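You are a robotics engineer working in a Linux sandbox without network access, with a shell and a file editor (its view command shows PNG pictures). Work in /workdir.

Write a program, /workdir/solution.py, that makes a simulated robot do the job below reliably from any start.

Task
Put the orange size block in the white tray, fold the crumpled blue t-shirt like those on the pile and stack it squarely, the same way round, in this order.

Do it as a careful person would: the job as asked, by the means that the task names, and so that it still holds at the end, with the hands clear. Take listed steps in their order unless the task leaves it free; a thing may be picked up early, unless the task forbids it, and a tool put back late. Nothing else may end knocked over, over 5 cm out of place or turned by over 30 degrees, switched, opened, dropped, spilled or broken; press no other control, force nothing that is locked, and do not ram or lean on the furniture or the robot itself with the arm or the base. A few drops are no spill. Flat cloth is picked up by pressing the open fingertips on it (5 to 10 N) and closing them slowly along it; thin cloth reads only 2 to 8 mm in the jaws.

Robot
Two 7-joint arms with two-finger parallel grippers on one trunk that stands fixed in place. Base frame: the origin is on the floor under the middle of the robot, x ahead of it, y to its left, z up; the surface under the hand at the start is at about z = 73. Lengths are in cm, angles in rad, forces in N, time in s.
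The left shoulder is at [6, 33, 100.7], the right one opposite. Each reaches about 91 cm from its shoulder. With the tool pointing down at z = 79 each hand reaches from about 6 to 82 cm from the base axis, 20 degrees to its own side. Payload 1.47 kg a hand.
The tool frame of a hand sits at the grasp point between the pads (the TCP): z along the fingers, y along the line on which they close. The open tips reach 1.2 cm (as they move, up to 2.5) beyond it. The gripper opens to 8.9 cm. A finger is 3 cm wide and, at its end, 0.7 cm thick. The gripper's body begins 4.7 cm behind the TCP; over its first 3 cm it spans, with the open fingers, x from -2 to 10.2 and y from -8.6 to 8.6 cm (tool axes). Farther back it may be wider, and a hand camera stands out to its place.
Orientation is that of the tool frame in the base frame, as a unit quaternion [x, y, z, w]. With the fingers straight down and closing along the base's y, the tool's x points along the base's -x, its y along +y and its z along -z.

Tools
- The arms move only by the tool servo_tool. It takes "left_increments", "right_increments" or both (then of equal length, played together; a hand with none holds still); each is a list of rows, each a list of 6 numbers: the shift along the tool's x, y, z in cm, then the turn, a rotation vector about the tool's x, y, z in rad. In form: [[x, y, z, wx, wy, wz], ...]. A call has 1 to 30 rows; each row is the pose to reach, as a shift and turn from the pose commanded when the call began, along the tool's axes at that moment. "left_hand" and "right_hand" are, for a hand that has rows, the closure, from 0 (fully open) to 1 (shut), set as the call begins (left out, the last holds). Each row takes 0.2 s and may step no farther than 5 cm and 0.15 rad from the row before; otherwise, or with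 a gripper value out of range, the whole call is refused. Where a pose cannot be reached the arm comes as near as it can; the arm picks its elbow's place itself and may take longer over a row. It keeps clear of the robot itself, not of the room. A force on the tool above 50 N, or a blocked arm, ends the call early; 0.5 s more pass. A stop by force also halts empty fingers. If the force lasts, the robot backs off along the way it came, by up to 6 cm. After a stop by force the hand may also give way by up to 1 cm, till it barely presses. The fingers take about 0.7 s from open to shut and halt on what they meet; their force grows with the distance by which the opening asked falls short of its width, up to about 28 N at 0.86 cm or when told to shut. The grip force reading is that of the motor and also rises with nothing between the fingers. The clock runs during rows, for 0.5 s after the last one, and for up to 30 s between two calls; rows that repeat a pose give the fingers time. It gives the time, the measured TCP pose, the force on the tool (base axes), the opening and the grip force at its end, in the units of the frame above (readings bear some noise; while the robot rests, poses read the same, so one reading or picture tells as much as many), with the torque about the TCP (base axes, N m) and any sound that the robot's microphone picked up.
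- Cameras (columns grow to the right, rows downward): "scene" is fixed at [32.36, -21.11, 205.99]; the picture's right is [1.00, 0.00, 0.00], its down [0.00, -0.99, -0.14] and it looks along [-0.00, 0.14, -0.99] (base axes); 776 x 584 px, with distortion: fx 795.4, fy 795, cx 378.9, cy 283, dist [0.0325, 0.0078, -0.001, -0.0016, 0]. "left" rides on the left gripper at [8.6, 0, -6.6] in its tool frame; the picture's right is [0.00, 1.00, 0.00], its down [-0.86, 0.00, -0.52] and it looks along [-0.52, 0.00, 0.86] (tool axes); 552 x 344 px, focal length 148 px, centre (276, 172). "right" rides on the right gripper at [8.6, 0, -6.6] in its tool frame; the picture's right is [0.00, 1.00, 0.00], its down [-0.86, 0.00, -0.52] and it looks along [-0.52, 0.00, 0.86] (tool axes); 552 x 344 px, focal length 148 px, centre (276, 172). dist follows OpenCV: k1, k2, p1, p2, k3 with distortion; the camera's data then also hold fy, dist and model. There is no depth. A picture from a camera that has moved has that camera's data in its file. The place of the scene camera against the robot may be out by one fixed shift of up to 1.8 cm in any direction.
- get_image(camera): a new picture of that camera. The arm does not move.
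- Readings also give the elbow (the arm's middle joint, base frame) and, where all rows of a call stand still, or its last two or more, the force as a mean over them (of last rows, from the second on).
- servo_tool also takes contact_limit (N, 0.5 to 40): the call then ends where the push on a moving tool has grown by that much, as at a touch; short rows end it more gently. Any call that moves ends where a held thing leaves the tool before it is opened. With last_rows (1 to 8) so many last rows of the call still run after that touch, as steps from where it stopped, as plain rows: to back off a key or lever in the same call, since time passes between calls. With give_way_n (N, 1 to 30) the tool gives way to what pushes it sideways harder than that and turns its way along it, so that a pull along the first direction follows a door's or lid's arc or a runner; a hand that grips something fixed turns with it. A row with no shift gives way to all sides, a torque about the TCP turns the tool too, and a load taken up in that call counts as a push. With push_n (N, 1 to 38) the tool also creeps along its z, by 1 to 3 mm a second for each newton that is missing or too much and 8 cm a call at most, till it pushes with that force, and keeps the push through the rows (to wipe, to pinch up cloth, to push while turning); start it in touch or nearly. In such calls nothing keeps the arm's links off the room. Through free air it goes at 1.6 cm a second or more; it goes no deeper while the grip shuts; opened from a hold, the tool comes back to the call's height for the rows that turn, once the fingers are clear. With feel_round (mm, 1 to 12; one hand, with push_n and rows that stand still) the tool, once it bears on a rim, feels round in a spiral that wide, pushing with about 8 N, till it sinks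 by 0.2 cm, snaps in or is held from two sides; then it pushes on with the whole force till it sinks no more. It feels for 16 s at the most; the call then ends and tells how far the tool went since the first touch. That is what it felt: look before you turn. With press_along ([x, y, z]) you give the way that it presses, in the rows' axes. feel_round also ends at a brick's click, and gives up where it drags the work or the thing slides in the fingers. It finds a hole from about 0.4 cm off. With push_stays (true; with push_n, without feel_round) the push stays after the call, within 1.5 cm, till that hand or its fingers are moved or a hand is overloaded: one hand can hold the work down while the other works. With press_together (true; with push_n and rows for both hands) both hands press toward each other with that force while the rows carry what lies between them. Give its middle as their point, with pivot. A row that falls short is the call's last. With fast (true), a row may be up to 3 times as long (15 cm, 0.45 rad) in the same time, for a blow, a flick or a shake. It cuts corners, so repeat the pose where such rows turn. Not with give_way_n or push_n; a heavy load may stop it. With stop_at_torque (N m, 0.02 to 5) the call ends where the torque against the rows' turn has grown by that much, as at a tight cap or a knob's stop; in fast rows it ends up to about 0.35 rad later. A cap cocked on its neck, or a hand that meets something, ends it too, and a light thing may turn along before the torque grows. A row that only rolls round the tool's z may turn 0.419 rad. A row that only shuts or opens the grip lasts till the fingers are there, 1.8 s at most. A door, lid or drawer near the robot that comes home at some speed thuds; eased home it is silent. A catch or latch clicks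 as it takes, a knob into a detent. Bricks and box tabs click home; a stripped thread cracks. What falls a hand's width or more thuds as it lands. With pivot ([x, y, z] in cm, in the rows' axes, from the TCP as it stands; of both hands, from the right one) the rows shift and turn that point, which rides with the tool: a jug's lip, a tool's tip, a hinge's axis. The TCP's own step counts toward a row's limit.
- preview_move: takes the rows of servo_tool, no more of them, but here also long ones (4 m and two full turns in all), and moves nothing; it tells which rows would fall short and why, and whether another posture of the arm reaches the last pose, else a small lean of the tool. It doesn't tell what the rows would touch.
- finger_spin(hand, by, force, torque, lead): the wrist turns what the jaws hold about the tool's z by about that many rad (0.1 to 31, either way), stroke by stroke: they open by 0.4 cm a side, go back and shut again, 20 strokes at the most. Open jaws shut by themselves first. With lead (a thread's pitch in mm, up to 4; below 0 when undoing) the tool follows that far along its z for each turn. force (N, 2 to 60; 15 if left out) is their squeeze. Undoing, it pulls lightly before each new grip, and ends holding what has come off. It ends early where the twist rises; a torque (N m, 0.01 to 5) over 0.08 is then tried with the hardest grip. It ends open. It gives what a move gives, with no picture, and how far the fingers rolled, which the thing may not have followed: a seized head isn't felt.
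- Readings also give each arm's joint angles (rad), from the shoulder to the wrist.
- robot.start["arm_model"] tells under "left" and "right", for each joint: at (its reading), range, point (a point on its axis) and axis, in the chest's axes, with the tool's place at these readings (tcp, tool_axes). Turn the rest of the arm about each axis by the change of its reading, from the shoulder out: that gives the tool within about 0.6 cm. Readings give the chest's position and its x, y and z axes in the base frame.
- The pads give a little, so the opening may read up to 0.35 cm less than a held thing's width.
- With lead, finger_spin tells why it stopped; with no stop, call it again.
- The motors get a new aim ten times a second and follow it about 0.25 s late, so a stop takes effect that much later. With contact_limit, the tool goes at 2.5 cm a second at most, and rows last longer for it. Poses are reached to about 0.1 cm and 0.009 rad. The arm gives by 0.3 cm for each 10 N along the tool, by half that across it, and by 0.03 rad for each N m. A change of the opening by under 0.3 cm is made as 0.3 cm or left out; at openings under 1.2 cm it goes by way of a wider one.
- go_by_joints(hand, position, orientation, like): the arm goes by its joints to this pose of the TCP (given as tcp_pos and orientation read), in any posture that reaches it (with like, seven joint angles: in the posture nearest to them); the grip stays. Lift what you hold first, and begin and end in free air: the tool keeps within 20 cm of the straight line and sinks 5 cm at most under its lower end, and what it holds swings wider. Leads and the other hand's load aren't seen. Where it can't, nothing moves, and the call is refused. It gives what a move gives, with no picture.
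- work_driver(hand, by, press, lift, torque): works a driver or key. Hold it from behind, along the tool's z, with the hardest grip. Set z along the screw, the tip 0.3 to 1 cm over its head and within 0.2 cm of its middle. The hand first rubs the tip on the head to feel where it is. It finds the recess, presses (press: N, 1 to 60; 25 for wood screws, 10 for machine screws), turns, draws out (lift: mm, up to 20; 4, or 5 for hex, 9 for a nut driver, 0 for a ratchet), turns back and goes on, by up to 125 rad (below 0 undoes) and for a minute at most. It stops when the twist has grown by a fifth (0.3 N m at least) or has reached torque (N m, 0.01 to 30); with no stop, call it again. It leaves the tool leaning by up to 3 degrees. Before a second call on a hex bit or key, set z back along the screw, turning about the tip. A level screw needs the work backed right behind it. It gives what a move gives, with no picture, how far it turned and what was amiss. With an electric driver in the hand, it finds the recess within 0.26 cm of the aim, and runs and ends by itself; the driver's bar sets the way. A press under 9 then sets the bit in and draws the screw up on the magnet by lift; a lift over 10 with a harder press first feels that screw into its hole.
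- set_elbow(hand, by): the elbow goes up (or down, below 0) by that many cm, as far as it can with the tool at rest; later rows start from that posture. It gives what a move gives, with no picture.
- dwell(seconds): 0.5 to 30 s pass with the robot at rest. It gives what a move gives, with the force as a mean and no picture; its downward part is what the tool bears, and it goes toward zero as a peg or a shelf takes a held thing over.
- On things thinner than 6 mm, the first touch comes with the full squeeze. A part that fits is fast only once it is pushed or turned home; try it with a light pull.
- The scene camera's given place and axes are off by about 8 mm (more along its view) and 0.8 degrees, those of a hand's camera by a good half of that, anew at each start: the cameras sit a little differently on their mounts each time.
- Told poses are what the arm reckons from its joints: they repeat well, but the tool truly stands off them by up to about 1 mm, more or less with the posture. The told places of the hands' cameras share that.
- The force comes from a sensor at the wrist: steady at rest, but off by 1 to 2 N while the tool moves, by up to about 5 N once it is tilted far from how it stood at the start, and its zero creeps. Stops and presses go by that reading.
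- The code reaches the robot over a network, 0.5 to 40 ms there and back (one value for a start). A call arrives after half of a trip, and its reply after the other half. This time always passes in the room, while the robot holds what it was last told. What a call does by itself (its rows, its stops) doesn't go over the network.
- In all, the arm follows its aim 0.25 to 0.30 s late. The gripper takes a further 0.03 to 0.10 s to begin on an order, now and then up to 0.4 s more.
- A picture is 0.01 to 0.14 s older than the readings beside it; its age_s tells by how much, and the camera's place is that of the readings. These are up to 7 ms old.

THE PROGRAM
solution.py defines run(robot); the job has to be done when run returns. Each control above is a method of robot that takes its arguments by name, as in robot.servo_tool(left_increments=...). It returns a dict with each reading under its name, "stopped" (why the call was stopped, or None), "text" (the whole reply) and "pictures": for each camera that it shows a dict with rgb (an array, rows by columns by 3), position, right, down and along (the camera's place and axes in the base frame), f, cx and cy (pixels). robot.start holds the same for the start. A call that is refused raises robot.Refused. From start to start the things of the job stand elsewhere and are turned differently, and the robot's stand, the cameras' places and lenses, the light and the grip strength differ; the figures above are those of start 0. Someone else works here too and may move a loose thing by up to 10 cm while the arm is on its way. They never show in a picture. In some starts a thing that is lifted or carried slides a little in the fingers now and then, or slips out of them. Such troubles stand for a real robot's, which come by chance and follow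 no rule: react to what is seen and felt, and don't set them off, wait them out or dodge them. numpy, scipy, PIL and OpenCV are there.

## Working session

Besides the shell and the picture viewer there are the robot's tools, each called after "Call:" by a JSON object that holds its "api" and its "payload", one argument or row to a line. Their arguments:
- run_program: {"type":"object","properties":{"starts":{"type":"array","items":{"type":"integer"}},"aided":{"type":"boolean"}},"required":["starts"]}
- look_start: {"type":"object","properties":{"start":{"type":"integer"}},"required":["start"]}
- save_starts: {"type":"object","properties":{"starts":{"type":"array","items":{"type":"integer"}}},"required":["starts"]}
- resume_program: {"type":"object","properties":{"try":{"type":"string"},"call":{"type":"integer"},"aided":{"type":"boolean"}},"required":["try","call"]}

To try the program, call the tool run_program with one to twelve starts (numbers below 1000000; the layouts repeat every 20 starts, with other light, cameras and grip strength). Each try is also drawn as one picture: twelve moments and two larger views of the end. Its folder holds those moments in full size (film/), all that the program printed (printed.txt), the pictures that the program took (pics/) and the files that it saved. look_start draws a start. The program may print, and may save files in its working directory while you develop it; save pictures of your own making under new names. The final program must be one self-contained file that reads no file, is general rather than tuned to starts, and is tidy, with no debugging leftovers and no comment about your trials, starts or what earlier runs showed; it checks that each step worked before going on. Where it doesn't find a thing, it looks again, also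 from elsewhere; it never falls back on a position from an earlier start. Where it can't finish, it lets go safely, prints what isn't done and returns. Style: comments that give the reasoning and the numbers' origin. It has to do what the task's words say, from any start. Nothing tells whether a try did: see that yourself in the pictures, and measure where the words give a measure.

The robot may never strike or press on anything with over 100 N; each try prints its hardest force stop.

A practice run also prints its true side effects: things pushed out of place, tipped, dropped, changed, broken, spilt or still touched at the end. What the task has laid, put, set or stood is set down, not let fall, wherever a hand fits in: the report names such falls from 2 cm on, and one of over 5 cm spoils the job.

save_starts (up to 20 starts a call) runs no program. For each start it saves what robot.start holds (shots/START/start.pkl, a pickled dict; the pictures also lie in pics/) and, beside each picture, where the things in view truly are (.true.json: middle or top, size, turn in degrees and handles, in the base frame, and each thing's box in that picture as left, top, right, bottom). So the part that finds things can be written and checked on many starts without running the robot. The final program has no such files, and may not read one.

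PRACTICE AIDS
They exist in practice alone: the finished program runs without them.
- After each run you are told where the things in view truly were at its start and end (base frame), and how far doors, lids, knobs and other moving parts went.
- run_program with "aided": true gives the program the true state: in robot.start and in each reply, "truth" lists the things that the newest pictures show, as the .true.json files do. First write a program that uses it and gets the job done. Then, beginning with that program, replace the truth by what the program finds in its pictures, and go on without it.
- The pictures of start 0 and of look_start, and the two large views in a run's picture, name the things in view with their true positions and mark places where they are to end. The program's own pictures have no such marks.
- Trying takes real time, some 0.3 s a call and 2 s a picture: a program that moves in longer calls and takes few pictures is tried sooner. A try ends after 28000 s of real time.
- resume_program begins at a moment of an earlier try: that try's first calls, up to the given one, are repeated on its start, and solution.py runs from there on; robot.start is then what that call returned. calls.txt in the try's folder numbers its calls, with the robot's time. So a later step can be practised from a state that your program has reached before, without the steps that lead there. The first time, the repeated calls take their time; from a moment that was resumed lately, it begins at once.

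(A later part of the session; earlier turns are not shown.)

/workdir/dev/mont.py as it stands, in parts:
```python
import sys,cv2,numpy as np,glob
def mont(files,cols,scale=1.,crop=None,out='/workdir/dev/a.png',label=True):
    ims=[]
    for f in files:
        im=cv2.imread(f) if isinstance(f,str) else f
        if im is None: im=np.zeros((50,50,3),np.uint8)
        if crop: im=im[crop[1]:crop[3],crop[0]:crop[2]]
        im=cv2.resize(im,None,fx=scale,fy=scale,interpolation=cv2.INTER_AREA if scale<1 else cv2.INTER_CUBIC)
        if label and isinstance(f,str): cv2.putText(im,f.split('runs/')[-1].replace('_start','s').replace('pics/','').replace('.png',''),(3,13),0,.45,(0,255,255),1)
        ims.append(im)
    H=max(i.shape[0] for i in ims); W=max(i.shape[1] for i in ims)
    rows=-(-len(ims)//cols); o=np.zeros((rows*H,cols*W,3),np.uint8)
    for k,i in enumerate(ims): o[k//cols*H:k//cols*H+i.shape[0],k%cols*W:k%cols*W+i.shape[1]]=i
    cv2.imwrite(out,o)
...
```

Call:
{"api": "run_program", "payload": {
  "starts": [0,1,2,3,4,5,6,7,8,9,10,12],
  "aided": true
}}

```text
start 0: the program ran to its end; ended at 201 s after 94 calls; force stops 0; side effects: none; picture: runs/015_start0/film.png
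truly, at the start (base frame, cm): orange size block middle [35.3, 10.0, 78.6], turned -87.0 degrees; team tee tray top [60.3, 10.2, 73.4], turned -90.0 degrees; blue t-shirt middle [48.0, -34.2, 76.2], its own corners (two of the hem, then the upper outer ends) [[47.1, -38.5, 73.1], [45.2, -33.6, 73.2], [46.8, -22.9, 73.1], [53.5, -38.0, 73.1]], the middle of its top edge [48.3, -30.7, 77.3], 20% lying open; folded blue t-shirt middle [39.9, 10.4, 76.1], turned -90.0 degrees; folded blue t-shirt middle [39.8, 9.5, 74.0], turned -93.0 degrees; white tray middle [60.3, 10.2, 74.1], turned -90.0 degrees
truly, at the end (base frame, cm): orange size block middle [60.0, 10.5, 74.8], turned -88.0 degrees; team tee tray top [60.3, 10.2, 73.4], turned -90.0 degrees; blue t-shirt middle [51.9, -28.9, 74.0], its own corners (two of the hem, then the upper outer ends) [[43.5, -34.6, 73.3], [61.8, -49.6, 73.2], [34.9, -40.7, 73.5], [64.2, -8.2, 73.1]], the middle of its top edge [41.7, -17.1, 73.2], 56% lying open; folded blue t-shirt middle [39.9, 10.4, 76.1], turned -90.0 degrees; folded blue t-shirt middle [39.8, 9.5, 74.0], turned -93.0 degrees; white tray middle [60.3, 10.2, 74.1], turned -90.0 degrees
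Not done: the shirt is not stacked: the shirt would not lie flat

start 1: the program ran to its end; ended at 229 s after 93 calls; force stops 0; side effects: none; picture: runs/015_start1/film.png
truly, at the start (base frame, cm): orange size block middle [34.5, 7.4, 78.6], turned -88.0 degrees; team tee tray top [60.3, 10.2, 73.4], turned -90.0 degrees; blue t-shirt middle [47.5, -31.4, 76.2], its own corners (two of the hem, then the upper outer ends) [[48.5, -27.1, 73.1], [50.4, -32.0, 73.2], [48.7, -42.7, 73.1], [42.1, -27.6, 73.1]], the middle of its top edge [47.3, -34.9, 77.3], 19% lying open; folded blue t-shirt middle [39.1, 7.7, 76.1], turned -91.0 degrees; folded blue t-shirt middle [39.0, 6.7, 74.0], turned -94.0 degrees; white tray middle [60.3, 10.2, 74.1], turned -90.0 degrees
truly, at the end (base frame, cm): orange size block middle [60.5, 10.2, 74.8], turned -88.0 degrees; team tee tray top [60.3, 10.2, 73.4], turned -90.0 degrees; blue t-shirt middle [46.5, -32.6, 74.4], its own corners (two of the hem, then the upper outer ends) [[37.0, -54.9, 74.3], [51.9, -40.9, 73.2], [46.1, -12.3, 73.4], [41.9, -24.7, 75.2]], the middle of its top edge [52.7, -20.1, 74.4], 40% lying open; folded blue t-shirt middle [39.1, 7.7, 76.1], turned -91.0 degrees; folded blue t-shirt middle [39.0, 6.7, 74.0], turned -94.0 degrees; white tray middle [60.3, 10.2, 74.1], turned -90.0 degrees
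Not done: the shirt is not stacked: the shirt would not lie flat

start 2: the program ran to its end; ended at 214 s after 97 calls; force stops 0; side effects: none; picture: runs/015_start2/film.png
truly, at the start (base frame, cm): orange size block middle [35.0, 6.7, 78.6], turned -81.0 degrees; team tee tray top [60.3, 10.2, 73.4], turned -90.0 degrees; blue t-shirt middle [48.1, -34.2, 76.2], its own corners (two of the hem, then the upper outer ends) [[47.1, -38.5, 73.1], [45.2, -33.6, 73.2], [46.9, -22.9, 73.1], [53.5, -38.0, 73.1]], the middle of its top edge [48.3, -30.7, 77.3], 20% lying open; folded blue t-shirt middle [39.5, 7.6, 76.1], turned -83.0 degrees; folded blue t-shirt middle [39.7, 7.2, 74.0], turned -86.0 degrees; white tray middle [60.3, 10.2, 74.1], turned -90.0 degrees; green shorts middle [81.9, -21.3, 76.5], its own corners (two of the hem, then the upper outer ends) [[77.1, -20.0, 73.1], [77.7, -31.8, 73.1], [88.7, -32.9, 73.5], [90.9, -18.1, 73.2]], the middle of its top edge [84.1, -28.7, 73.1], 17% lying open; notepad middle [42.3, -72.8, 77.1], turned -95.0 degrees
truly, at the end (base frame, cm): orange size block middle [60.4, 9.7, 74.8], turned -88.0 degrees; team tee tray top [60.3, 10.2, 73.4], turned -90.0 degrees; blue t-shirt middle [50.8, -30.0, 74.1], its own corners (two of the hem, then the upper outer ends) [[59.3, -50.7, 74.0], [41.8, -34.6, 74.6], [61.1, -8.2, 74.5], [34.2, -38.0, 74.3]], the middle of its top edge [47.4, -17.0, 73.2], 51% lying open; folded blue t-shirt middle [39.5, 7.6, 76.1], turned -83.0 degrees; folded blue t-shirt middle [39.7, 7.2, 74.0], turned -86.0 degrees; white tray middle [60.3, 10.2, 74.1], turned -90.0 degrees
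Not done: the shirt is not stacked: the shirt would not lie flat

start 3: the program ran to its end; ended at 182 s after 98 calls; force stops 0; side effects: none; picture: runs/015_start3/film.png
truly, at the start (base frame, cm): orange size block middle [34.9, 8.4, 78.6], turned -90.0 degrees; team tee tray top [60.3, 10.2, 73.4], turned -90.0 degrees; blue t-shirt middle [47.7, -33.7, 76.2], its own corners (two of the hem, then the upper outer ends) [[56.2, -32.3, 73.2], [48.5, -34.2, 73.1], [42.9, -23.9, 73.1], [53.4, -41.1, 73.1]], the middle of its top edge [38.7, -31.0, 73.2], 20% lying open; folded blue t-shirt middle [39.5, 8.6, 76.1], turned -93.0 degrees; folded blue t-shirt middle [39.3, 7.5, 74.0], turned -95.0 degrees; white tray middle [60.3, 10.2, 74.1], turned -90.0 degrees
truly, at the end (base frame, cm): orange size block middle [60.7, 10.0, 74.8], turned -88.0 degrees; team tee tray top [60.3, 10.2, 73.4], turned -90.0 degrees; blue t-shirt middle [48.6, -29.5, 73.6], its own corners (two of the hem, then the upper outer ends) [[29.6, -12.6, 73.2], [28.8, -45.2, 73.6], [55.4, -53.0, 73.2], [58.8, -7.2, 73.9]], the middle of its top edge [46.6, -29.0, 73.6], 70% lying open; folded blue t-shirt middle [39.5, 8.6, 76.1], turned -93.0 degrees; folded blue t-shirt middle [39.3, 7.5, 74.0], turned -95.0 degrees; white tray middle [60.3, 10.2, 74.1], turned -90.0 degrees
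Not done: the shirt is not stacked: the shirt would not lie flat

start 4: the program ran to its end; ended at 193 s after 95 calls; force stops 0; side effects: none; picture: runs/015_start4/film.png
truly, at the start (base frame, cm): orange size block middle [35.4, 9.0, 78.6], turned -88.0 degrees; team tee tray top [60.3, 10.2, 73.4], turned -90.0 degrees; blue t-shirt middle [47.5, -31.4, 76.2], its own corners (two of the hem, then the upper outer ends) [[48.5, -27.1, 73.1], [50.4, -32.0, 73.2], [48.7, -42.7, 73.1], [42.1, -27.6, 73.1]], the middle of its top edge [47.3, -34.9, 77.3], 19% lying open; folded blue t-shirt middle [40.0, 9.3, 76.1], turned -91.0 degrees; folded blue t-shirt middle [39.9, 8.4, 74.0], turned -93.0 degrees; white tray middle [60.3, 10.2, 74.1], turned -90.0 degrees
truly, at the end (base frame, cm): orange size block middle [60.7, 11.0, 74.8], turned -88.0 degrees; team tee tray top [60.3, 10.2, 73.4], turned -90.0 degrees; blue t-shirt middle [38.8, -25.0, 74.1], its own corners (two of the hem, then the upper outer ends) [[38.1, -8.4, 73.2], [55.9, -20.0, 74.1], [40.9, -50.4, 73.1], [43.0, -12.0, 73.1]], the middle of its top edge [39.9, -36.3, 73.2], 51% lying open; folded blue t-shirt middle [40.0, 9.3, 76.1], turned -91.0 degrees; folded blue t-shirt middle [39.9, 8.4, 74.0], turned -93.0 degrees; white tray middle [60.3, 10.2, 74.1], turned -90.0 degrees
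Not done: the shirt is not stacked: the shirt would not lie flat

start 5: the program ran to its end; ended at 190 s after 94 calls; force stops 0; side effects: none; picture: runs/015_start5/film.png
truly, at the start (base frame, cm): orange size block middle [35.5, 7.0, 78.6], turned -90.0 degrees; team tee tray top [60.3, 10.2, 73.4], turned -90.0 degrees; blue t-shirt middle [48.0, -34.2, 76.2], its own corners (two of the hem, then the upper outer ends) [[47.1, -38.5, 73.1], [45.2, -33.6, 73.2], [46.8, -22.9, 73.1], [53.5, -38.0, 73.1]], the middle of its top edge [48.3, -30.7, 77.3], 20% lying open; folded blue t-shirt middle [40.1, 7.1, 76.1], turned -93.0 degrees; folded blue t-shirt middle [39.9, 6.0, 74.0], turned -96.0 degrees; white tray middle [60.3, 10.2, 74.1], turned -90.0 degrees; notepad middle [42.3, -72.8, 77.1], turned -95.0 degrees; folded green shorts middle [42.5, -77.4, 75.4], turned -89.0 degrees; folded green shorts middle [40.7, -78.9, 73.8], turned -91.0 degrees
truly, at the end (base frame, cm): orange size block middle [60.2, 10.2, 74.8], turned -92.0 degrees; team tee tray top [60.3, 10.2, 73.4], turned -90.0 degrees; blue t-shirt middle [51.7, -29.4, 73.8], its own corners (two of the hem, then the upper outer ends) [[42.4, -24.3, 74.9], [61.2, -5.8, 73.4], [32.3, -17.3, 73.4], [63.5, -54.1, 73.8]], the middle of its top edge [42.6, -41.6, 73.2], 63% lying open; folded blue t-shirt middle [40.1, 7.1, 76.1], turned -93.0 degrees; folded blue t-shirt middle [39.9, 6.0, 74.0], turned -96.0 degrees; white tray middle [60.3, 10.2, 74.1], turned -90.0 degrees
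Not done: the shirt is not stacked: the shirt would not lie flat

start 6: the program ran to its end; ended at 209 s after 92 calls; force stops 0; side effects: none; picture: runs/015_start6/film.png
truly, at the start (base frame, cm): orange size block middle [34.6, 7.4, 78.6], turned -85.0 degrees; team tee tray top [60.3, 10.2, 73.4], turned -90.0 degrees; blue t-shirt middle [47.7, -33.7, 76.2], its own corners (two of the hem, then the upper outer ends) [[56.2, -32.3, 73.2], [48.5, -34.2, 73.1], [42.9, -23.9, 73.1], [53.4, -41.1, 73.1]], the middle of its top edge [38.7, -31.0, 73.2], 20% lying open; folded blue t-shirt middle [39.2, 8.0, 76.1], turned -88.0 degrees; folded blue t-shirt middle [39.2, 7.2, 74.0], turned -91.0 degrees; white tray middle [60.3, 10.2, 74.1], turned -90.0 degrees
truly, at the end (base frame, cm): orange size block middle [60.5, 10.9, 74.8], turned -88.0 degrees; team tee tray top [60.3, 10.2, 73.4], turned -90.0 degrees; blue t-shirt middle [46.3, -32.1, 74.0], its own corners (two of the hem, then the upper outer ends) [[21.6, -34.2, 70.9], [42.6, -23.3, 73.2], [62.9, -20.6, 73.4], [41.3, -44.2, 73.7]], the middle of its top edge [59.7, -42.8, 73.2], 67% lying open; folded blue t-shirt middle [39.2, 8.0, 76.1], turned -88.0 degrees; folded blue t-shirt middle [39.2, 7.2, 74.0], turned -91.0 degrees; white tray middle [60.3, 10.2, 74.1], turned -90.0 degrees
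Not done: the shirt is not stacked: the shirt would not lie flat

start 7: the program ran to its end; ended at 215 s after 93 calls; force stops 0; side effects: none; picture: runs/015_start7/film.png
truly, at the start (base frame, cm): orange size block middle [35.6, 9.5, 78.6], turned -90.0 degrees; team tee tray top [60.3, 10.2, 73.4], turned -90.0 degrees; blue t-shirt middle [47.5, -31.4, 76.2], its own corners (two of the hem, then the upper outer ends) [[48.5, -27.1, 73.1], [50.4, -32.0, 73.2], [48.7, -42.7, 73.1], [42.1, -27.6, 73.1]], the middle of its top edge [47.3, -34.9, 77.3], 19% lying open; folded blue t-shirt middle [40.2, 9.7, 76.1], turned -92.0 degrees; folded blue t-shirt middle [40.1, 8.6, 74.0], turned -95.0 degrees; white tray middle [60.3, 10.2, 74.1], turned -90.0 degrees
truly, at the end (base frame, cm): orange size block middle [60.4, 9.7, 74.8], turned -88.0 degrees; team tee tray top [60.3, 10.2, 73.4], turned -90.0 degrees; blue t-shirt middle [38.8, -45.4, 75.6], its own corners (two of the hem, then the upper outer ends) [[42.7, -39.2, 73.1], [43.4, -41.3, 74.4], [48.8, -40.4, 73.2], [42.7, -39.6, 76.8]], the middle of its top edge [37.1, -53.7, 75.6], 23% lying open; folded blue t-shirt middle [40.3, 9.7, 76.1], turned -92.0 degrees; folded blue t-shirt middle [40.1, 8.6, 74.0], turned -95.0 degrees; white tray middle [60.3, 10.2, 74.1], turned -90.0 degrees
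Not done: the shirt is not stacked: the shirt would not lie flat

start 8: the program ran to its end; ended at 198 s after 94 calls; force stops 0; side effects: none; picture: runs/015_start8/film.png
truly, at the start (base frame, cm): orange size block middle [35.9, 5.5, 78.6], turned -83.0 degrees; team tee tray top [60.3, 10.2, 73.4], turned -90.0 degrees; blue t-shirt middle [48.1, -34.2, 76.2], its own corners (two of the hem, then the upper outer ends) [[47.1, -38.5, 73.1], [45.2, -33.6, 73.2], [46.9, -22.9, 73.1], [53.5, -38.0, 73.1]], the middle of its top edge [48.3, -30.7, 77.3], 20% lying open; folded blue t-shirt middle [40.5, 6.3, 76.1], turned -85.0 degrees; folded blue t-shirt middle [40.7, 5.7, 74.0], turned -88.0 degrees; white tray middle [60.3, 10.2, 74.1], turned -90.0 degrees
truly, at the end (base frame, cm): orange size block middle [61.3, 9.1, 74.8], turned -88.0 degrees; team tee tray top [60.5, 10.2, 73.4], turned -90.0 degrees; blue t-shirt middle [50.2, -32.4, 74.3], its own corners (two of the hem, then the upper outer ends) [[37.0, -56.4, 73.2], [43.1, -29.4, 77.3], [57.1, -12.5, 74.0], [46.0, -25.5, 76.8]], the middle of its top edge [57.3, -23.0, 73.2], 40% lying open; folded blue t-shirt middle [40.5, 6.3, 76.1], turned -85.0 degrees; folded blue t-shirt middle [40.7, 5.7, 74.0], turned -88.0 degrees; white tray middle [60.5, 10.2, 74.1], turned -90.0 degrees
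Not done: the shirt is not stacked: the shirt would not lie flat

start 9: the program ran to its end; ended at 231 s after 96 calls; force stops 0; side effects: none; picture: runs/015_start9/film.png
truly, at the start (base frame, cm): orange size block middle [35.9, 9.2, 78.6], turned -85.0 degrees; team tee tray top [60.3, 10.2, 73.4], turned -90.0 degrees; blue t-shirt middle [47.7, -33.7, 76.2], its own corners (two of the hem, then the upper outer ends) [[56.2, -32.3, 73.2], [48.5, -34.2, 73.1], [42.9, -23.9, 73.1], [53.4, -41.1, 73.1]], the middle of its top edge [38.7, -31.0, 73.2], 20% lying open; folded blue t-shirt middle [40.6, 9.8, 76.1], turned -88.0 degrees; folded blue t-shirt middle [40.5, 9.0, 74.0], turned -90.0 degrees; white tray middle [60.3, 10.2, 74.1], turned -90.0 degrees
truly, at the end (base frame, cm): orange size block middle [58.9, 11.1, 74.8], turned -92.0 degrees; team tee tray top [59.9, 10.2, 73.4], turned -90.0 degrees; blue t-shirt middle [44.0, -27.4, 73.5], its own corners (two of the hem, then the upper outer ends) [[64.8, -42.9, 73.2], [65.9, -15.5, 73.9], [38.2, -10.9, 73.1], [35.4, -43.8, 73.1]], the middle of its top edge [24.3, -26.0, 73.2], 90% lying open; folded blue t-shirt middle [40.6, 9.8, 76.1], turned -88.0 degrees; folded blue t-shirt middle [40.5, 9.0, 74.0], turned -90.0 degrees; white tray middle [59.9, 10.2, 74.1], turned -90.0 degrees
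Not done: the shirt is not stacked: the shirt would not lie flat

start 10: the program ran to its end; ended at 218 s after 97 calls; force stops 0; side effects: none; picture: runs/015_start10/film.png
truly, at the start (base frame, cm): orange size block middle [35.1, 8.7, 78.6], turned -84.0 degrees; team tee tray top [60.3, 10.2, 73.4], turned -90.0 degrees; blue t-shirt middle [47.5, -31.4, 76.2], its own corners (two of the hem, then the upper outer ends) [[48.5, -27.1, 73.1], [50.4, -32.0, 73.2], [48.7, -42.7, 73.1], [42.1, -27.6, 73.1]], the middle of its top edge [47.3, -34.9, 77.3], 19% lying open; folded blue t-shirt middle [39.7, 9.3, 76.1], turned -87.0 degrees; folded blue t-shirt middle [39.8, 8.6, 74.0], turned -90.0 degrees; white tray middle [60.3, 10.2, 74.1], turned -90.0 degrees
truly, at the end (base frame, cm): orange size block middle [60.5, 10.2, 74.8], turned -92.0 degrees; team tee tray top [60.3, 10.2, 73.4], turned -90.0 degrees; blue t-shirt middle [46.2, -43.3, 75.4], its own corners (two of the hem, then the upper outer ends) [[47.4, -42.4, 74.7], [44.6, -25.5, 73.6], [49.6, -38.9, 73.1], [44.5, -48.8, 81.0]], the middle of its top edge [39.0, -49.5, 73.9], 30% lying open; folded blue t-shirt middle [39.7, 9.3, 76.1], turned -87.0 degrees; folded blue t-shirt middle [39.8, 8.6, 74.0], turned -90.0 degrees; white tray middle [60.3, 10.2, 74.1], turned -90.0 degrees
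Not done: the shirt is not stacked: the shirt would not lie flat

start 12: the program ran to its end; ended at 35 s after 29 calls; force stops 0; side effects: team tee size was dropped, not set down; orange size block was let fall 21 cm into its place; picture: runs/015_start12/film.png
truly, at the start (base frame, cm): orange size block middle [35.4, 9.1, 78.6], turned -89.0 degrees; team tee tray top [60.3, 10.2, 73.4], turned -90.0 degrees; blue t-shirt middle [47.9, -31.9, 76.2], its own corners (two of the hem, then the upper outer ends) [[39.4, -33.4, 73.2], [47.1, -31.5, 73.1], [52.7, -41.7, 73.1], [42.2, -24.5, 73.1]], the middle of its top edge [56.9, -34.7, 73.2], 21% lying open; folded blue t-shirt middle [40.1, 9.4, 76.1], turned -92.0 degrees; folded blue t-shirt middle [39.9, 8.3, 74.0], turned -94.0 degrees; white tray middle [60.3, 10.2, 74.1], turned -90.0 degrees
truly, at the end (base frame, cm): orange size block middle [43.3, 32.8, 51.4], turned -169.0 degrees; team tee tray top [60.3, 10.2, 73.4], turned -90.0 degrees; blue t-shirt middle [47.9, -31.9, 76.2], its own corners (two of the hem, then the upper outer ends) [[39.4, -33.4, 73.2], [47.1, -31.5, 73.1], [52.7, -41.7, 73.1], [42.2, -24.5, 73.1]], the middle of its top edge [56.9, -34.7, 73.2], 21% lying open; folded blue t-shirt middle [40.1, 9.4, 76.1], turned -92.0 degrees; folded blue t-shirt middle [39.9, 8.3, 74.0], turned -94.0 degrees; white tray middle [60.3, 10.2, 74.1], turned -90.0 degrees
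Not done: the block is not in the tray and the shirt is not folded
```

```bash
cd /workdir; ls runs | tail -13; for s in 0 1 2 3 4 5 6 7 8 9 10; do echo "== $s"; grep -v "^  [0-9]\|truth" runs/015_start$s/log.txt | cut -c1-150; done
```

```text
014_start1
015_start0
015_start1
015_start10
015_start12
015_start2
015_start3
015_start4
015_start5
015_start6
015_start7
015_start8
015_start9
== 0
##  t=10 call=8 real=20 tray [60.0, 10.2] [60.2, 10.2] 88.00
## v00 t=29 call=18 real=51 pile [51.7, 10.0] -179.46 0.53
## v01 t=32 call=20 real=58 spread streak  neck 0.75 hem 4.12 apart 31.0 ends 22.9 area 277 print True
## v02 t=49 call=28 real=456 spread streak  neck 0.50 hem 1.37 apart 28.0 ends 33.0 area 466 print False
## v03 t=72 call=36 real=731 spread stretch  neck 0.59 hem 1.43 apart 28.9 ends 46.0 area 765 print False
## v04 t=96 call=44 real=962 spread streak  neck 0.44 hem 1.45 apart 24.7 ends 44.9 area 771 print False
##  t=102 call=47 real=999 SETBACK the right hand holds no cloth
## v05 t=110 call=52 real=1035 spread stretch  neck 0.50 hem 1.46 apart 24.5 ends 44.8 area 770 print False
## v06 t=131 call=60 real=1221 spread streak  neck 0.52 hem 1.63 apart 23.3 ends 45.4 area 811 print False
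##  t=136 call=63 real=1250 SETBACK the right hand holds no cloth
## v07 t=143 call=68 real=1275 spread stretch  neck 0.51 hem 1.56 apart 33.9 ends 45.3 area 809 print False
## v08 t=165 call=76 real=1447 spread streak  neck 0.51 hem 1.53 apart 16.0 ends 45.1 area 833 print True
##  t=171 call=79 real=1480 SETBACK the right hand holds no cloth
## v09 t=177 call=84 real=1515 spread stretch  neck 0.51 hem 1.53 apart 16.1 ends 45.1 area 833 print True
END t=201 real=1683
== 1
##  t=10 call=8 real=20 tray [60.5, 10.0] [60.5, 10.0] 88.00
## v00 t=29 call=18 real=52 pile [51.0, 6.4] 178.82 0.58
## v01 t=31 call=20 real=56 spread streak  neck 0.73 hem 3.90 apart 29.0 ends 23.9 area 294 print False
## v02 t=49 call=28 real=444 spread streak  neck 0.58 hem 1.28 apart 24.4 ends 39.7 area 591 print False
## v03 t=72 call=36 real=709 spread stretch  neck 0.70 hem 1.49 apart 42.3 ends 44.2 area 611 print False
## v04 t=96 call=44 real=932 spread streak  neck 0.53 hem 1.76 apart 41.0 ends 44.2 area 739 print False
## v05 t=115 call=52 real=1102 spread streak  neck 0.63 hem 1.16 apart 30.2 ends 39.1 area 587 print False
## v06 t=138 call=60 real=1308 spread stretch  neck 0.63 hem 1.39 apart 44.5 ends 42.0 area 586 print True
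## v07 t=160 call=68 real=1518 spread streak  neck 0.50 hem 1.34 apart 21.1 ends 45.5 area 815 print False
## v08 t=183 call=76 real=1685 spread streak  neck 0.54 hem 1.47 apart 20.2 ends 42.0 area 568 print True
## v09 t=203 call=83 real=1841 spread streak  neck 0.46 hem 1.38 apart 27.3 ends 38.2 area 489 print False
END t=229 real=1979
== 2
##  t=9 call=8 real=21 tray [60.5, 10.0] [60.8, 10.0] 88.00
## v00 t=28 call=18 real=61 pile [50.7, 9.2] -173.95 0.74
## v01 t=31 call=20 real=65 spread streak  neck 0.74 hem 4.35 apart 31.4 ends 22.3 area 261 print True
## v02 t=48 call=28 real=472 spread streak  neck 0.66 hem 1.80 apart 45.1 ends 30.2 area 414 print True
## v03 t=69 call=36 real=706 spread stretch  neck 0.61 hem 1.91 apart 44.9 ends 48.0 area 581 print True
## v04 t=92 call=44 real=935 spread edge  neck 0.30 hem 1.58 apart 23.4 ends 47.8 area 866 print True
##  t=103 call=48 real=1018 SETBACK the right arm fell short
## v05 t=113 call=54 real=1093 spread streak  neck 0.80 hem 3.74 apart 44.8 ends 24.5 area 266 print True
## v06 t=134 call=62 real=1318 spread stretch  neck 0.63 hem 1.65 apart 45.5 ends 42.9 area 569 print True
## v07 t=160 call=70 real=1613 spread streak  neck 0.62 hem 1.27 apart 29.6 ends 45.0 area 565 print False
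##  t=165 call=73 real=1643 SETBACK the right hand holds no cloth
## v08 t=175 call=78 real=1678 spread stretch  neck 0.65 hem 1.26 apart 24.7 ends 44.9 area 564 print False
## v09 t=196 call=86 real=1806 spread edge  neck 0.63 hem 1.09 apart 45.5 ends 45.7 area 680 print False
##  t=204 call=89 real=1834 SETBACK the right hand holds no cloth
END t=214 real=1856
== 3
##  t=9 call=8 real=19 tray [60.8, 9.8] [60.5, 9.8] 88.00
## v00 t=29 call=18 real=52 pile [51.2, 7.1] 177.79 0.70
## v01 t=32 call=20 real=59 spread streak  neck 0.69 hem 3.73 apart 45.6 ends 23.8 area 301 print True
##  t=39 call=23 real=151 SETBACK the right hand holds no cloth
## v02 t=46 call=28 real=226 spread streak  neck 0.61 hem 3.60 apart 45.4 ends 24.1 area 302 print True
## v03 t=64 call=36 real=513 spread stretch  neck 0.63 hem 1.17 apart 30.2 ends 46.7 area 470 print True
## v04 t=87 call=44 real=773 spread hem  neck 0.79 hem 0.18 apart 45.3 ends 49.8 area 1011 print False
##  t=94 call=47 real=830 SETBACK the right hand holds no cloth
## v05 t=103 call=53 real=877 spread hem  neck 0.78 hem 0.36 apart 45.2 ends 48.4 area 995 print False
##  t=110 call=56 real=914 SETBACK the left hand holds no cloth
## v06 t=119 call=62 real=967 spread edge  neck 0.79 hem 0.33 apart 45.3 ends 48.9 area 1004 print False
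##  t=127 call=65 real=1015 SETBACK the left hand holds no cloth
## v07 t=134 call=71 real=1058 spread hem  neck 0.81 hem 0.45 apart 37.7 ends 48.7 area 996 print False
##  t=142 call=74 real=1102 SETBACK the left hand holds no cloth
## v08 t=149 call=79 real=1140 spread hem  neck 0.82 hem 0.35 apart 17.5 ends 48.8 area 1001 print True
##  t=157 call=82 real=1172 SETBACK the left hand holds no cloth
## v09 t=164 call=87 real=1205 spread edge  neck 0.81 hem 0.32 apart 18.6 ends 49.2 area 1008 print True
##  t=171 call=90 real=1249 SETBACK the left hand holds no cloth
END t=182 real=1308
== 4
##  t=9 call=8 real=20 tray [60.8, 10.8] [59.8, 10.0] 88.00
## v00 t=28 call=18 real=54 pile [51.9, 9.0] -179.74 0.48
## v01 t=31 call=20 real=59 spread streak  neck 0.73 hem 3.75 apart 28.7 ends 24.3 area 304 print False
## v02 t=47 call=28 real=401 spread stretch  neck 0.45 hem 1.41 apart 28.6 ends 42.5 area 511 print True
##  t=54 call=31 real=465 SETBACK the right hand holds no cloth
## v03 t=63 call=37 real=529 spread streak  neck 0.46 hem 1.37 apart 28.7 ends 43.2 area 525 print True
## v04 t=80 call=45 real=724 spread stretch  neck 0.67 hem 1.52 apart 29.0 ends 45.3 area 454 print True
## v05 t=99 call=53 real=889 spread shoulders  neck 0.30 hem 1.13 apart 21.8 ends 47.3 area 947 print True
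##  t=106 call=56 real=916 SETBACK the left hand holds no cloth
## v06 t=114 call=61 real=946 spread shoulders  neck 0.28 hem 1.17 apart 21.9 ends 48.0 area 950 print True
##  t=122 call=64 real=985 SETBACK the left hand holds no cloth
## v07 t=131 call=69 real=1022 spread streak  neck 0.20 hem 1.11 apart 22.3 ends 47.9 area 943 print True
## v08 t=151 call=77 real=1194 spread shoulders  neck 0.23 hem 1.61 apart 28.8 ends 49.0 area 597 print True
## v09 t=176 call=85 real=1516 spread streak  neck 0.54 hem 1.53 apart 28.1 ends 47.0 area 777 print False
##  t=183 call=88 real=1551 SETBACK the right hand holds no cloth
END t=193 real=1583
== 5
##  t=10 call=8 real=22 tray [60.2, 10.0] [60.0, 10.2] 88.00
## v00 t=29 call=18 real=61 pile [51.4, 6.3] 176.92 0.83
## v01 t=32 call=20 real=66 spread streak  neck 0.75 hem 4.40 apart 31.6 ends 22.1 area 257 print True
## v02 t=50 call=28 real=514 spread streak  neck 0.54 hem 2.51 apart 27.7 ends 28.7 area 343 print True
## v03 t=68 call=36 real=721 spread streak  neck 0.61 hem 1.24 apart 27.5 ends 40.8 area 501 print False
## v04 t=85 call=44 real=890 spread stretch  neck 0.51 hem 1.42 apart 30.8 ends 43.2 area 390 print True
## v05 t=104 call=52 real=1094 spread streak  neck 0.62 hem 1.15 apart 42.1 ends 44.3 area 729 print True
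## v06 t=122 call=60 real=1234 spread stretch  neck 0.57 hem 1.22 apart 44.6 ends 48.6 area 432 print False
## v07 t=141 call=68 real=1427 spread streak  neck 0.24 hem 1.50 apart 24.4 ends 47.7 area 867 print False
##  t=146 call=71 real=1468 SETBACK the right hand holds no cloth
## v08 t=154 call=76 real=1499 spread stretch  neck 0.23 hem 1.55 apart 24.8 ends 47.5 area 866 print True
## v09 t=175 call=84 real=1655 spread streak  neck 0.21 hem 1.53 apart 23.1 ends 47.9 area 867 print True
##  t=181 call=87 real=1676 SETBACK the right hand holds no cloth
END t=190 real=1699
== 6
##  t=10 call=8 real=24 tray [60.5, 10.8] [60.2, 9.8] 88.00
## v00 t=28 call=18 real=61 pile [50.7, 8.9] -177.63 0.70
## v01 t=31 call=20 real=67 spread streak  neck 0.69 hem 3.76 apart 45.5 ends 23.8 area 295 print True
## v02 t=52 call=28 real=469 spread streak  neck 0.61 hem 0.97 apart 45.3 ends 36.5 area 488 print False
##  t=66 call=32 real=610 SETBACK stopped in row 14 (right hand): the held thing left the tool; the commanded pose is now the measured one
## v03 t=71 call=37 real=629 spread streak  neck 0.47 hem 3.25 apart 45.3 ends 25.5 area 315 print True
## v04 t=88 call=45 real=799 spread streak  neck 0.62 hem 1.17 apart 26.6 ends 40.7 area 493 print False
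## v05 t=108 call=52 real=954 spread stretch  neck 0.56 hem 1.87 apart 45.1 ends 45.7 area 619 print False
## v06 t=131 call=60 real=1161 spread streak  neck 0.23 hem 1.23 apart 23.5 ends 45.1 area 919 print False
## v07 t=150 call=68 real=1307 spread stretch  neck 0.62 hem 1.24 apart 23.3 ends 45.7 area 652 print False
## v08 t=171 call=76 real=1495 spread edge  neck 0.32 hem 1.45 apart 25.6 ends 46.8 area 774 print False
## v09 t=193 call=84 real=1646 spread streak  neck 0.53 hem 1.69 apart 37.5 ends 44.9 area 972 print False
##  t=196 call=85 real=1650 SETBACK the right arm fell short
END t=209 real=1669
== 7
##  t=10 call=8 real=19 tray [60.5, 9.8] [61.0, 9.8] 88.00
## v00 t=28 call=18 real=48 pile [51.4, 8.5] 177.99 0.71
## v01 t=31 call=20 real=55 spread streak  neck 0.73 hem 3.98 apart 29.2 ends 23.5 area 286 print False
## v02 t=47 call=28 real=567 spread streak  neck 0.68 hem 1.18 apart 25.0 ends 39.5 area 599 print False
## v03 t=67 call=35 real=786 spread streak  neck 0.63 hem 1.16 apart 25.4 ends 39.9 area 531 print False
## v04 t=89 call=42 real=979 spread stretch  neck 0.46 hem 1.38 apart 28.0 ends 44.1 area 488 print True
## v05 t=109 call=50 real=1191 spread streak  neck 0.47 hem 1.13 apart 36.8 ends 44.9 area 548 print True
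## v06 t=132 call=58 real=1386 spread stretch  neck 0.51 hem 1.49 apart 25.7 ends 47.6 area 570 print False
##  t=139 call=61 real=1446 SETBACK the right hand holds no cloth
## v07 t=150 call=67 real=1551 spread streak  neck 0.52 hem 1.48 apart 25.9 ends 47.1 area 568 print False
## v08 t=172 call=75 real=1732 spread streak  neck 0.56 hem 1.27 apart 34.1 ends 37.7 area 543 print True
## v09 t=195 call=83 real=1871 spread streak  neck 0.70 hem 0.89 apart 45.3 ends 33.5 area 413 print True
END t=215 real=2005
== 8
##  t=10 call=8 real=25 tray [61.2, 9.2] [60.5, 10.2] 92.00
## v00 t=30 call=18 real=62 pile [52.4, 6.7] -175.90 0.72
## v01 t=32 call=20 real=68 spread streak  neck 0.74 hem 4.28 apart 31.4 ends 22.5 area 265 print True
## v02 t=50 call=28 real=430 spread streak  neck 0.69 hem 1.17 apart 45.2 ends 33.5 area 513 print False
##  t=56 call=31 real=490 SETBACK the right hand holds no cloth
## v03 t=63 call=36 real=536 spread streak  neck 0.68 hem 1.10 apart 34.3 ends 34.0 area 522 print True
##  t=69 call=39 real=561 SETBACK the right hand holds no cloth
## v04 t=75 call=44 real=589 spread streak  neck 0.69 hem 1.12 apart 34.1 ends 34.2 area 521 print False
##  t=81 call=47 real=615 SETBACK the right hand holds no cloth
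## v05 t=87 call=52 real=643 spread streak  neck 0.67 hem 1.05 apart 34.5 ends 34.5 area 528 print False
## v06 t=108 call=60 real=838 spread streak  neck 0.66 hem 1.32 apart 45.4 ends 41.9 area 520 print True
## v07 t=132 call=68 real=1057 spread streak  neck 0.64 hem 1.46 apart 45.3 ends 41.9 area 432 print True
## v08 t=150 call=76 real=1227 spread stretch  neck 0.41 hem 1.74 apart 30.3 ends 42.8 area 520 print True
## v09 t=176 call=84 real=1482 spread streak  neck 0.68 hem 1.21 apart 44.7 ends 42.9 area 713 print False
END t=198 real=1621
== 9
##  t=10 call=8 real=24 tray [59.2, 10.2] [60.2, 10.2] 88.00
## v00 t=28 call=18 real=62 pile [52.7, 9.8] -178.58 0.56
## v01 t=31 call=20 real=67 spread streak  neck 0.66 hem 3.61 apart 45.6 ends 24.2 area 309 print True
## v02 t=52 call=28 real=414 spread stretch  neck 0.62 hem 1.48 apart 45.6 ends 47.6 area 607 print False
## v03 t=75 call=36 real=649 spread edge  neck 0.14 hem 1.41 apart 20.5 ends 47.1 area 1020 print True
##  t=86 call=39 real=734 SETBACK the right hand holds no cloth
## v04 t=96 call=45 real=780 spread streak  neck 0.14 hem 1.30 apart 21.3 ends 49.4 area 1020 print True
## v05 t=120 call=53 real=956 spread shoulders  neck 0.17 hem 1.47 apart 27.5 ends 49.4 area 552 print True
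## v06 t=144 call=61 real=1202 spread hem  neck 0.69 hem 0.46 apart 12.0 ends 47.9 area 1308 print False
## v07 t=167 call=69 real=1356 spread hem  neck 0.36 hem 0.16 apart 0.8 ends 50.2 area 1418 print True
## v08 t=190 call=77 real=1533 spread edge  neck 0.37 hem 0.19 apart 1.0 ends 50.4 area 1419 print True
## v09 t=213 call=85 real=1668 spread edge  neck 0.34 hem 0.69 apart 1.5 ends 49.8 area 1391 print True
##  t=220 call=88 real=1699 SETBACK the right hand holds no cloth
END t=232 real=1737
== 10
##  t=9 call=8 real=20 tray [60.5, 10.2] [60.5, 9.8] 92.00
## v00 t=28 call=18 real=60 pile [50.6, 9.3] -178.11 0.89
## v01 t=30 call=20 real=64 spread streak  neck 0.76 hem 4.06 apart 29.5 ends 23.3 area 278 print False
## v02 t=47 call=28 real=374 spread streak  neck 0.50 hem 1.40 apart 45.7 ends 40.4 area 455 print True
## v03 t=69 call=36 real=643 spread stretch  neck 0.62 hem 1.36 apart 34.8 ends 43.8 area 559 print False
## v04 t=92 call=44 real=874 spread shoulders  neck 0.19 hem 1.26 apart 21.3 ends 43.9 area 948 print False
##  t=100 call=47 real=916 SETBACK the left hand holds no cloth
## v05 t=110 call=52 real=964 spread shoulders  neck 0.21 hem 1.24 apart 21.6 ends 44.1 area 939 print False
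##  t=117 call=55 real=997 SETBACK the left hand holds no cloth
## v06 t=125 call=60 real=1033 spread streak  neck 0.26 hem 1.22 apart 21.8 ends 43.9 area 929 print False
## v07 t=145 call=68 real=1195 spread stretch  neck 0.69 hem 1.50 apart 46.6 ends 43.3 area 467 print False
##  t=156 call=71 real=1276 SETBACK the right hand holds no cloth
## v08 t=165 call=77 real=1338 spread streak  neck 0.61 hem 1.35 apart 34.5 ends 42.7 area 477 print False
## v09 t=193 call=85 real=1592 spread stretch  neck 0.60 hem 1.35 apart 45.1 ends 47.1 area 574 print False
##  t=207 call=89 real=1692 SETBACK the left hand holds no cloth
END t=218 real=1745
```

```bash
cd /workdir; cut -c1-220 runs/015_start12/log.txt; cat > dev/rows.py <<'EOF'
import sys,glob,cv2,numpy as np,re
# rows.py run scale first last starts... : one row of views for each start
run,sc,a,b=sys.argv[1],float(sys.argv[2]),int(sys.argv[3]),int(sys.argv[4]); rows=[]
for s in sys.argv[5:]:
    d=f'/workdir/runs/{run}_start{s}'; L={m[0]:m[1] for m in re.findall(r'## (v\d+) t=\S+ call=\S+ real=\S+ (.*)',open(d+'/log.txt').read())}
    fs=sorted(glob.glob(d+'/v*.png')); fs=fs[a:b] if b else fs[a:]; r=[]
    for f in fs:
        im=cv2.imread(f); t=f[-7:-4]; w=L.get(t,'').split()
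        im=im[40:480,70:500] if w and w[0] in('pile','result') else im[290:790,70:520]
        im=cv2.resize(im,(int(450*sc),int(500*sc)),interpolation=cv2.INTER_AREA)
        cv2.putText(im,f'{s}:{t[1:]} '+' '.join(w[1:2] if w and w[0]=='spread' else w[:1]),(2,11),0,.42,(0,0,0),1); r.append(im)
    rows.append(np.hstack(r))
W=max(r.shape[1] for r in rows)
cv2.imwrite('/workdir/dev/a.png',np.vstack([np.pad(r,((0,0),(0,W-r.shape[1]),(0,0))) for r in rows]))
EOF
python3 dev/rows.py 015 .4 1 10 0 1 2 3 4 5; cp dev/a.png dev/b.png; python3 dev/rows.py 015 .4 1 10 6 7 8 9 10
```

```text
  2 3.5 servo n=12 L [35.1, 8.94, 88.7] F=[0.0, 0.0, 0.1] g=6.47 j=[0.6, -0.2, 0.1, 2.5, 0.0, 0.8, -0.9] 
  4 5.1 servo n=5 L [35.79, 8.5, 80.31] F=[0.1, -0.1, 0.3] g=6.47 j=[0.6, 0.0, 0.1, 2.5, -0.0, 0.6, -0.9] 
  5 6.2 servo n=1 L [35.77, 8.51, 80.32] F=[0.1, 0.0, 0.6] g=3.48 j=[0.6, 0.0, 0.1, 2.5, -0.0, 0.6, -0.9] 
  6 6.9 servo n=1 L [35.72, 8.57, 81.52] F=[0.1, -0.2, -0.2] g=3.48 j=[0.6, -0.0, 0.1, 2.5, 0.0, 0.6, -0.9] 
  7 9.0 servo n=8 L [60.3, 10.03, 81.46] F=[0.2, 0.0, -0.2] g=3.48 j=[0.4, 0.6, -0.0, 1.7, 0.0, 0.9, -1.2] 
##  t=9 call=8 real=19 tray [60.2, 10.0] [42.0, 33.5] 12.00
  9 11.8 servo n=10 L [42.02, 33.55, 81.39] F=[-0.1, -0.1, -0.1] g=3.48 j=[0.0, -0.1, -0.0, 2.6, 0.0, 0.6, -3.0] 
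##  t=12 call=10 real=26 tray [42.0, 33.5] [61.2, 9.0] 92.00
  11 14.7 servo n=11 L [61.28, 9.05, 81.47] F=[-0.3, 0.0, -0.6] g=3.48 j=[0.4, 0.6, -0.0, 1.6, 0.0, 0.9, -1.1] 
##  t=15 call=12 real=32 tray [61.2, 9.0] [43.0, 32.8] 12.00
  13 17.7 servo n=11 L [42.91, 32.7, 81.47] F=[0.4, 0.1, -0.2] g=3.48 j=[0.0, -0.1, 0.0, 2.6, 0.0, 0.6, -2.9] 
##  t=18 call=14 real=39 tray [43.0, 32.8] [61.2, 9.0] 92.00
##  t=18 call=14 real=39 SETBACK the tray does not stand still
  15 22.1 servo n=18 contact_limit L [43.01, 32.75, 74.5] F=[0.1, 0.1, -0.3] g=3.48 j=[-0.0, 0.2, 0.0, 2.6, 0.0, 0.4, -2.9] 
  16 23.2 servo n=1 L [42.99, 32.75, 74.49] F=[0.2, -0.1, 0.0] g=6.47 j=[-0.0, 0.2, 0.0, 2.6, 0.0, 0.4, -2.9] 
  17 24.1 servo n=2 L [42.93, 32.74, 80.44] F=[0.3, -0.1, 0.2] g=6.47 j=[-0.0, -0.0, 0.0, 2.6, 0.0, 0.6, -2.9] 
  18 26.4 servo n=9 L [35.48, 12.23, 107.55] F=[0.1, -0.3, 0.5] g=6.47 j=[0.2, -0.4, 0.3, 2.1, 0.1, 1.4, -2.1] 
##  t=26 call=19 real=56 SETBACK the orange block is not in view
  20 28.2 servo n=4 L [35.48, 3.63, 107.43] F=[0.2, 0.3, 0.0] g=6.47 j=[0.2, -0.2, 0.5, 2.0, 0.1, 1.4, -1.9] 
##  t=28 call=21 real=60 SETBACK the orange block is not in view
  22 29.7 servo n=4 L [42.96, 8.04, 107.5] F=[-0.2, -0.1, 0.2] g=6.47 j=[0.2, -0.1, 0.4, 1.9, 0.1, 1.4, -2.1] 
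##  t=30 call=23 real=66 SETBACK the orange block is not in view
  24 31.3 servo n=4 L [35.54, 12.38, 107.43] F=[-0.3, 0.0, -0.1] g=6.47 j=[0.2, -0.4, 0.3, 2.1, 0.1, 1.4, -2.1] 
##  t=31 call=25 real=70 SETBACK the orange block is not in view
  26 33.1 servo n=4 L [35.49, 3.58, 107.61] F=[0.0, -0.1, 0.1] g=6.47 j=[0.3, -0.2, 0.5, 2.0, 0.1, 1.4, -1.9] 
##  t=33 call=27 real=74 SETBACK the orange block is not in view
  28 34.7 servo n=4 L [42.96, 8.0, 107.53] F=[0.5, -0.5, 0.4] g=6.47 j=[0.2, -0.1, 0.4, 1.8, 0.0, 1.4, -2.1] 
END t=35 real=79
```

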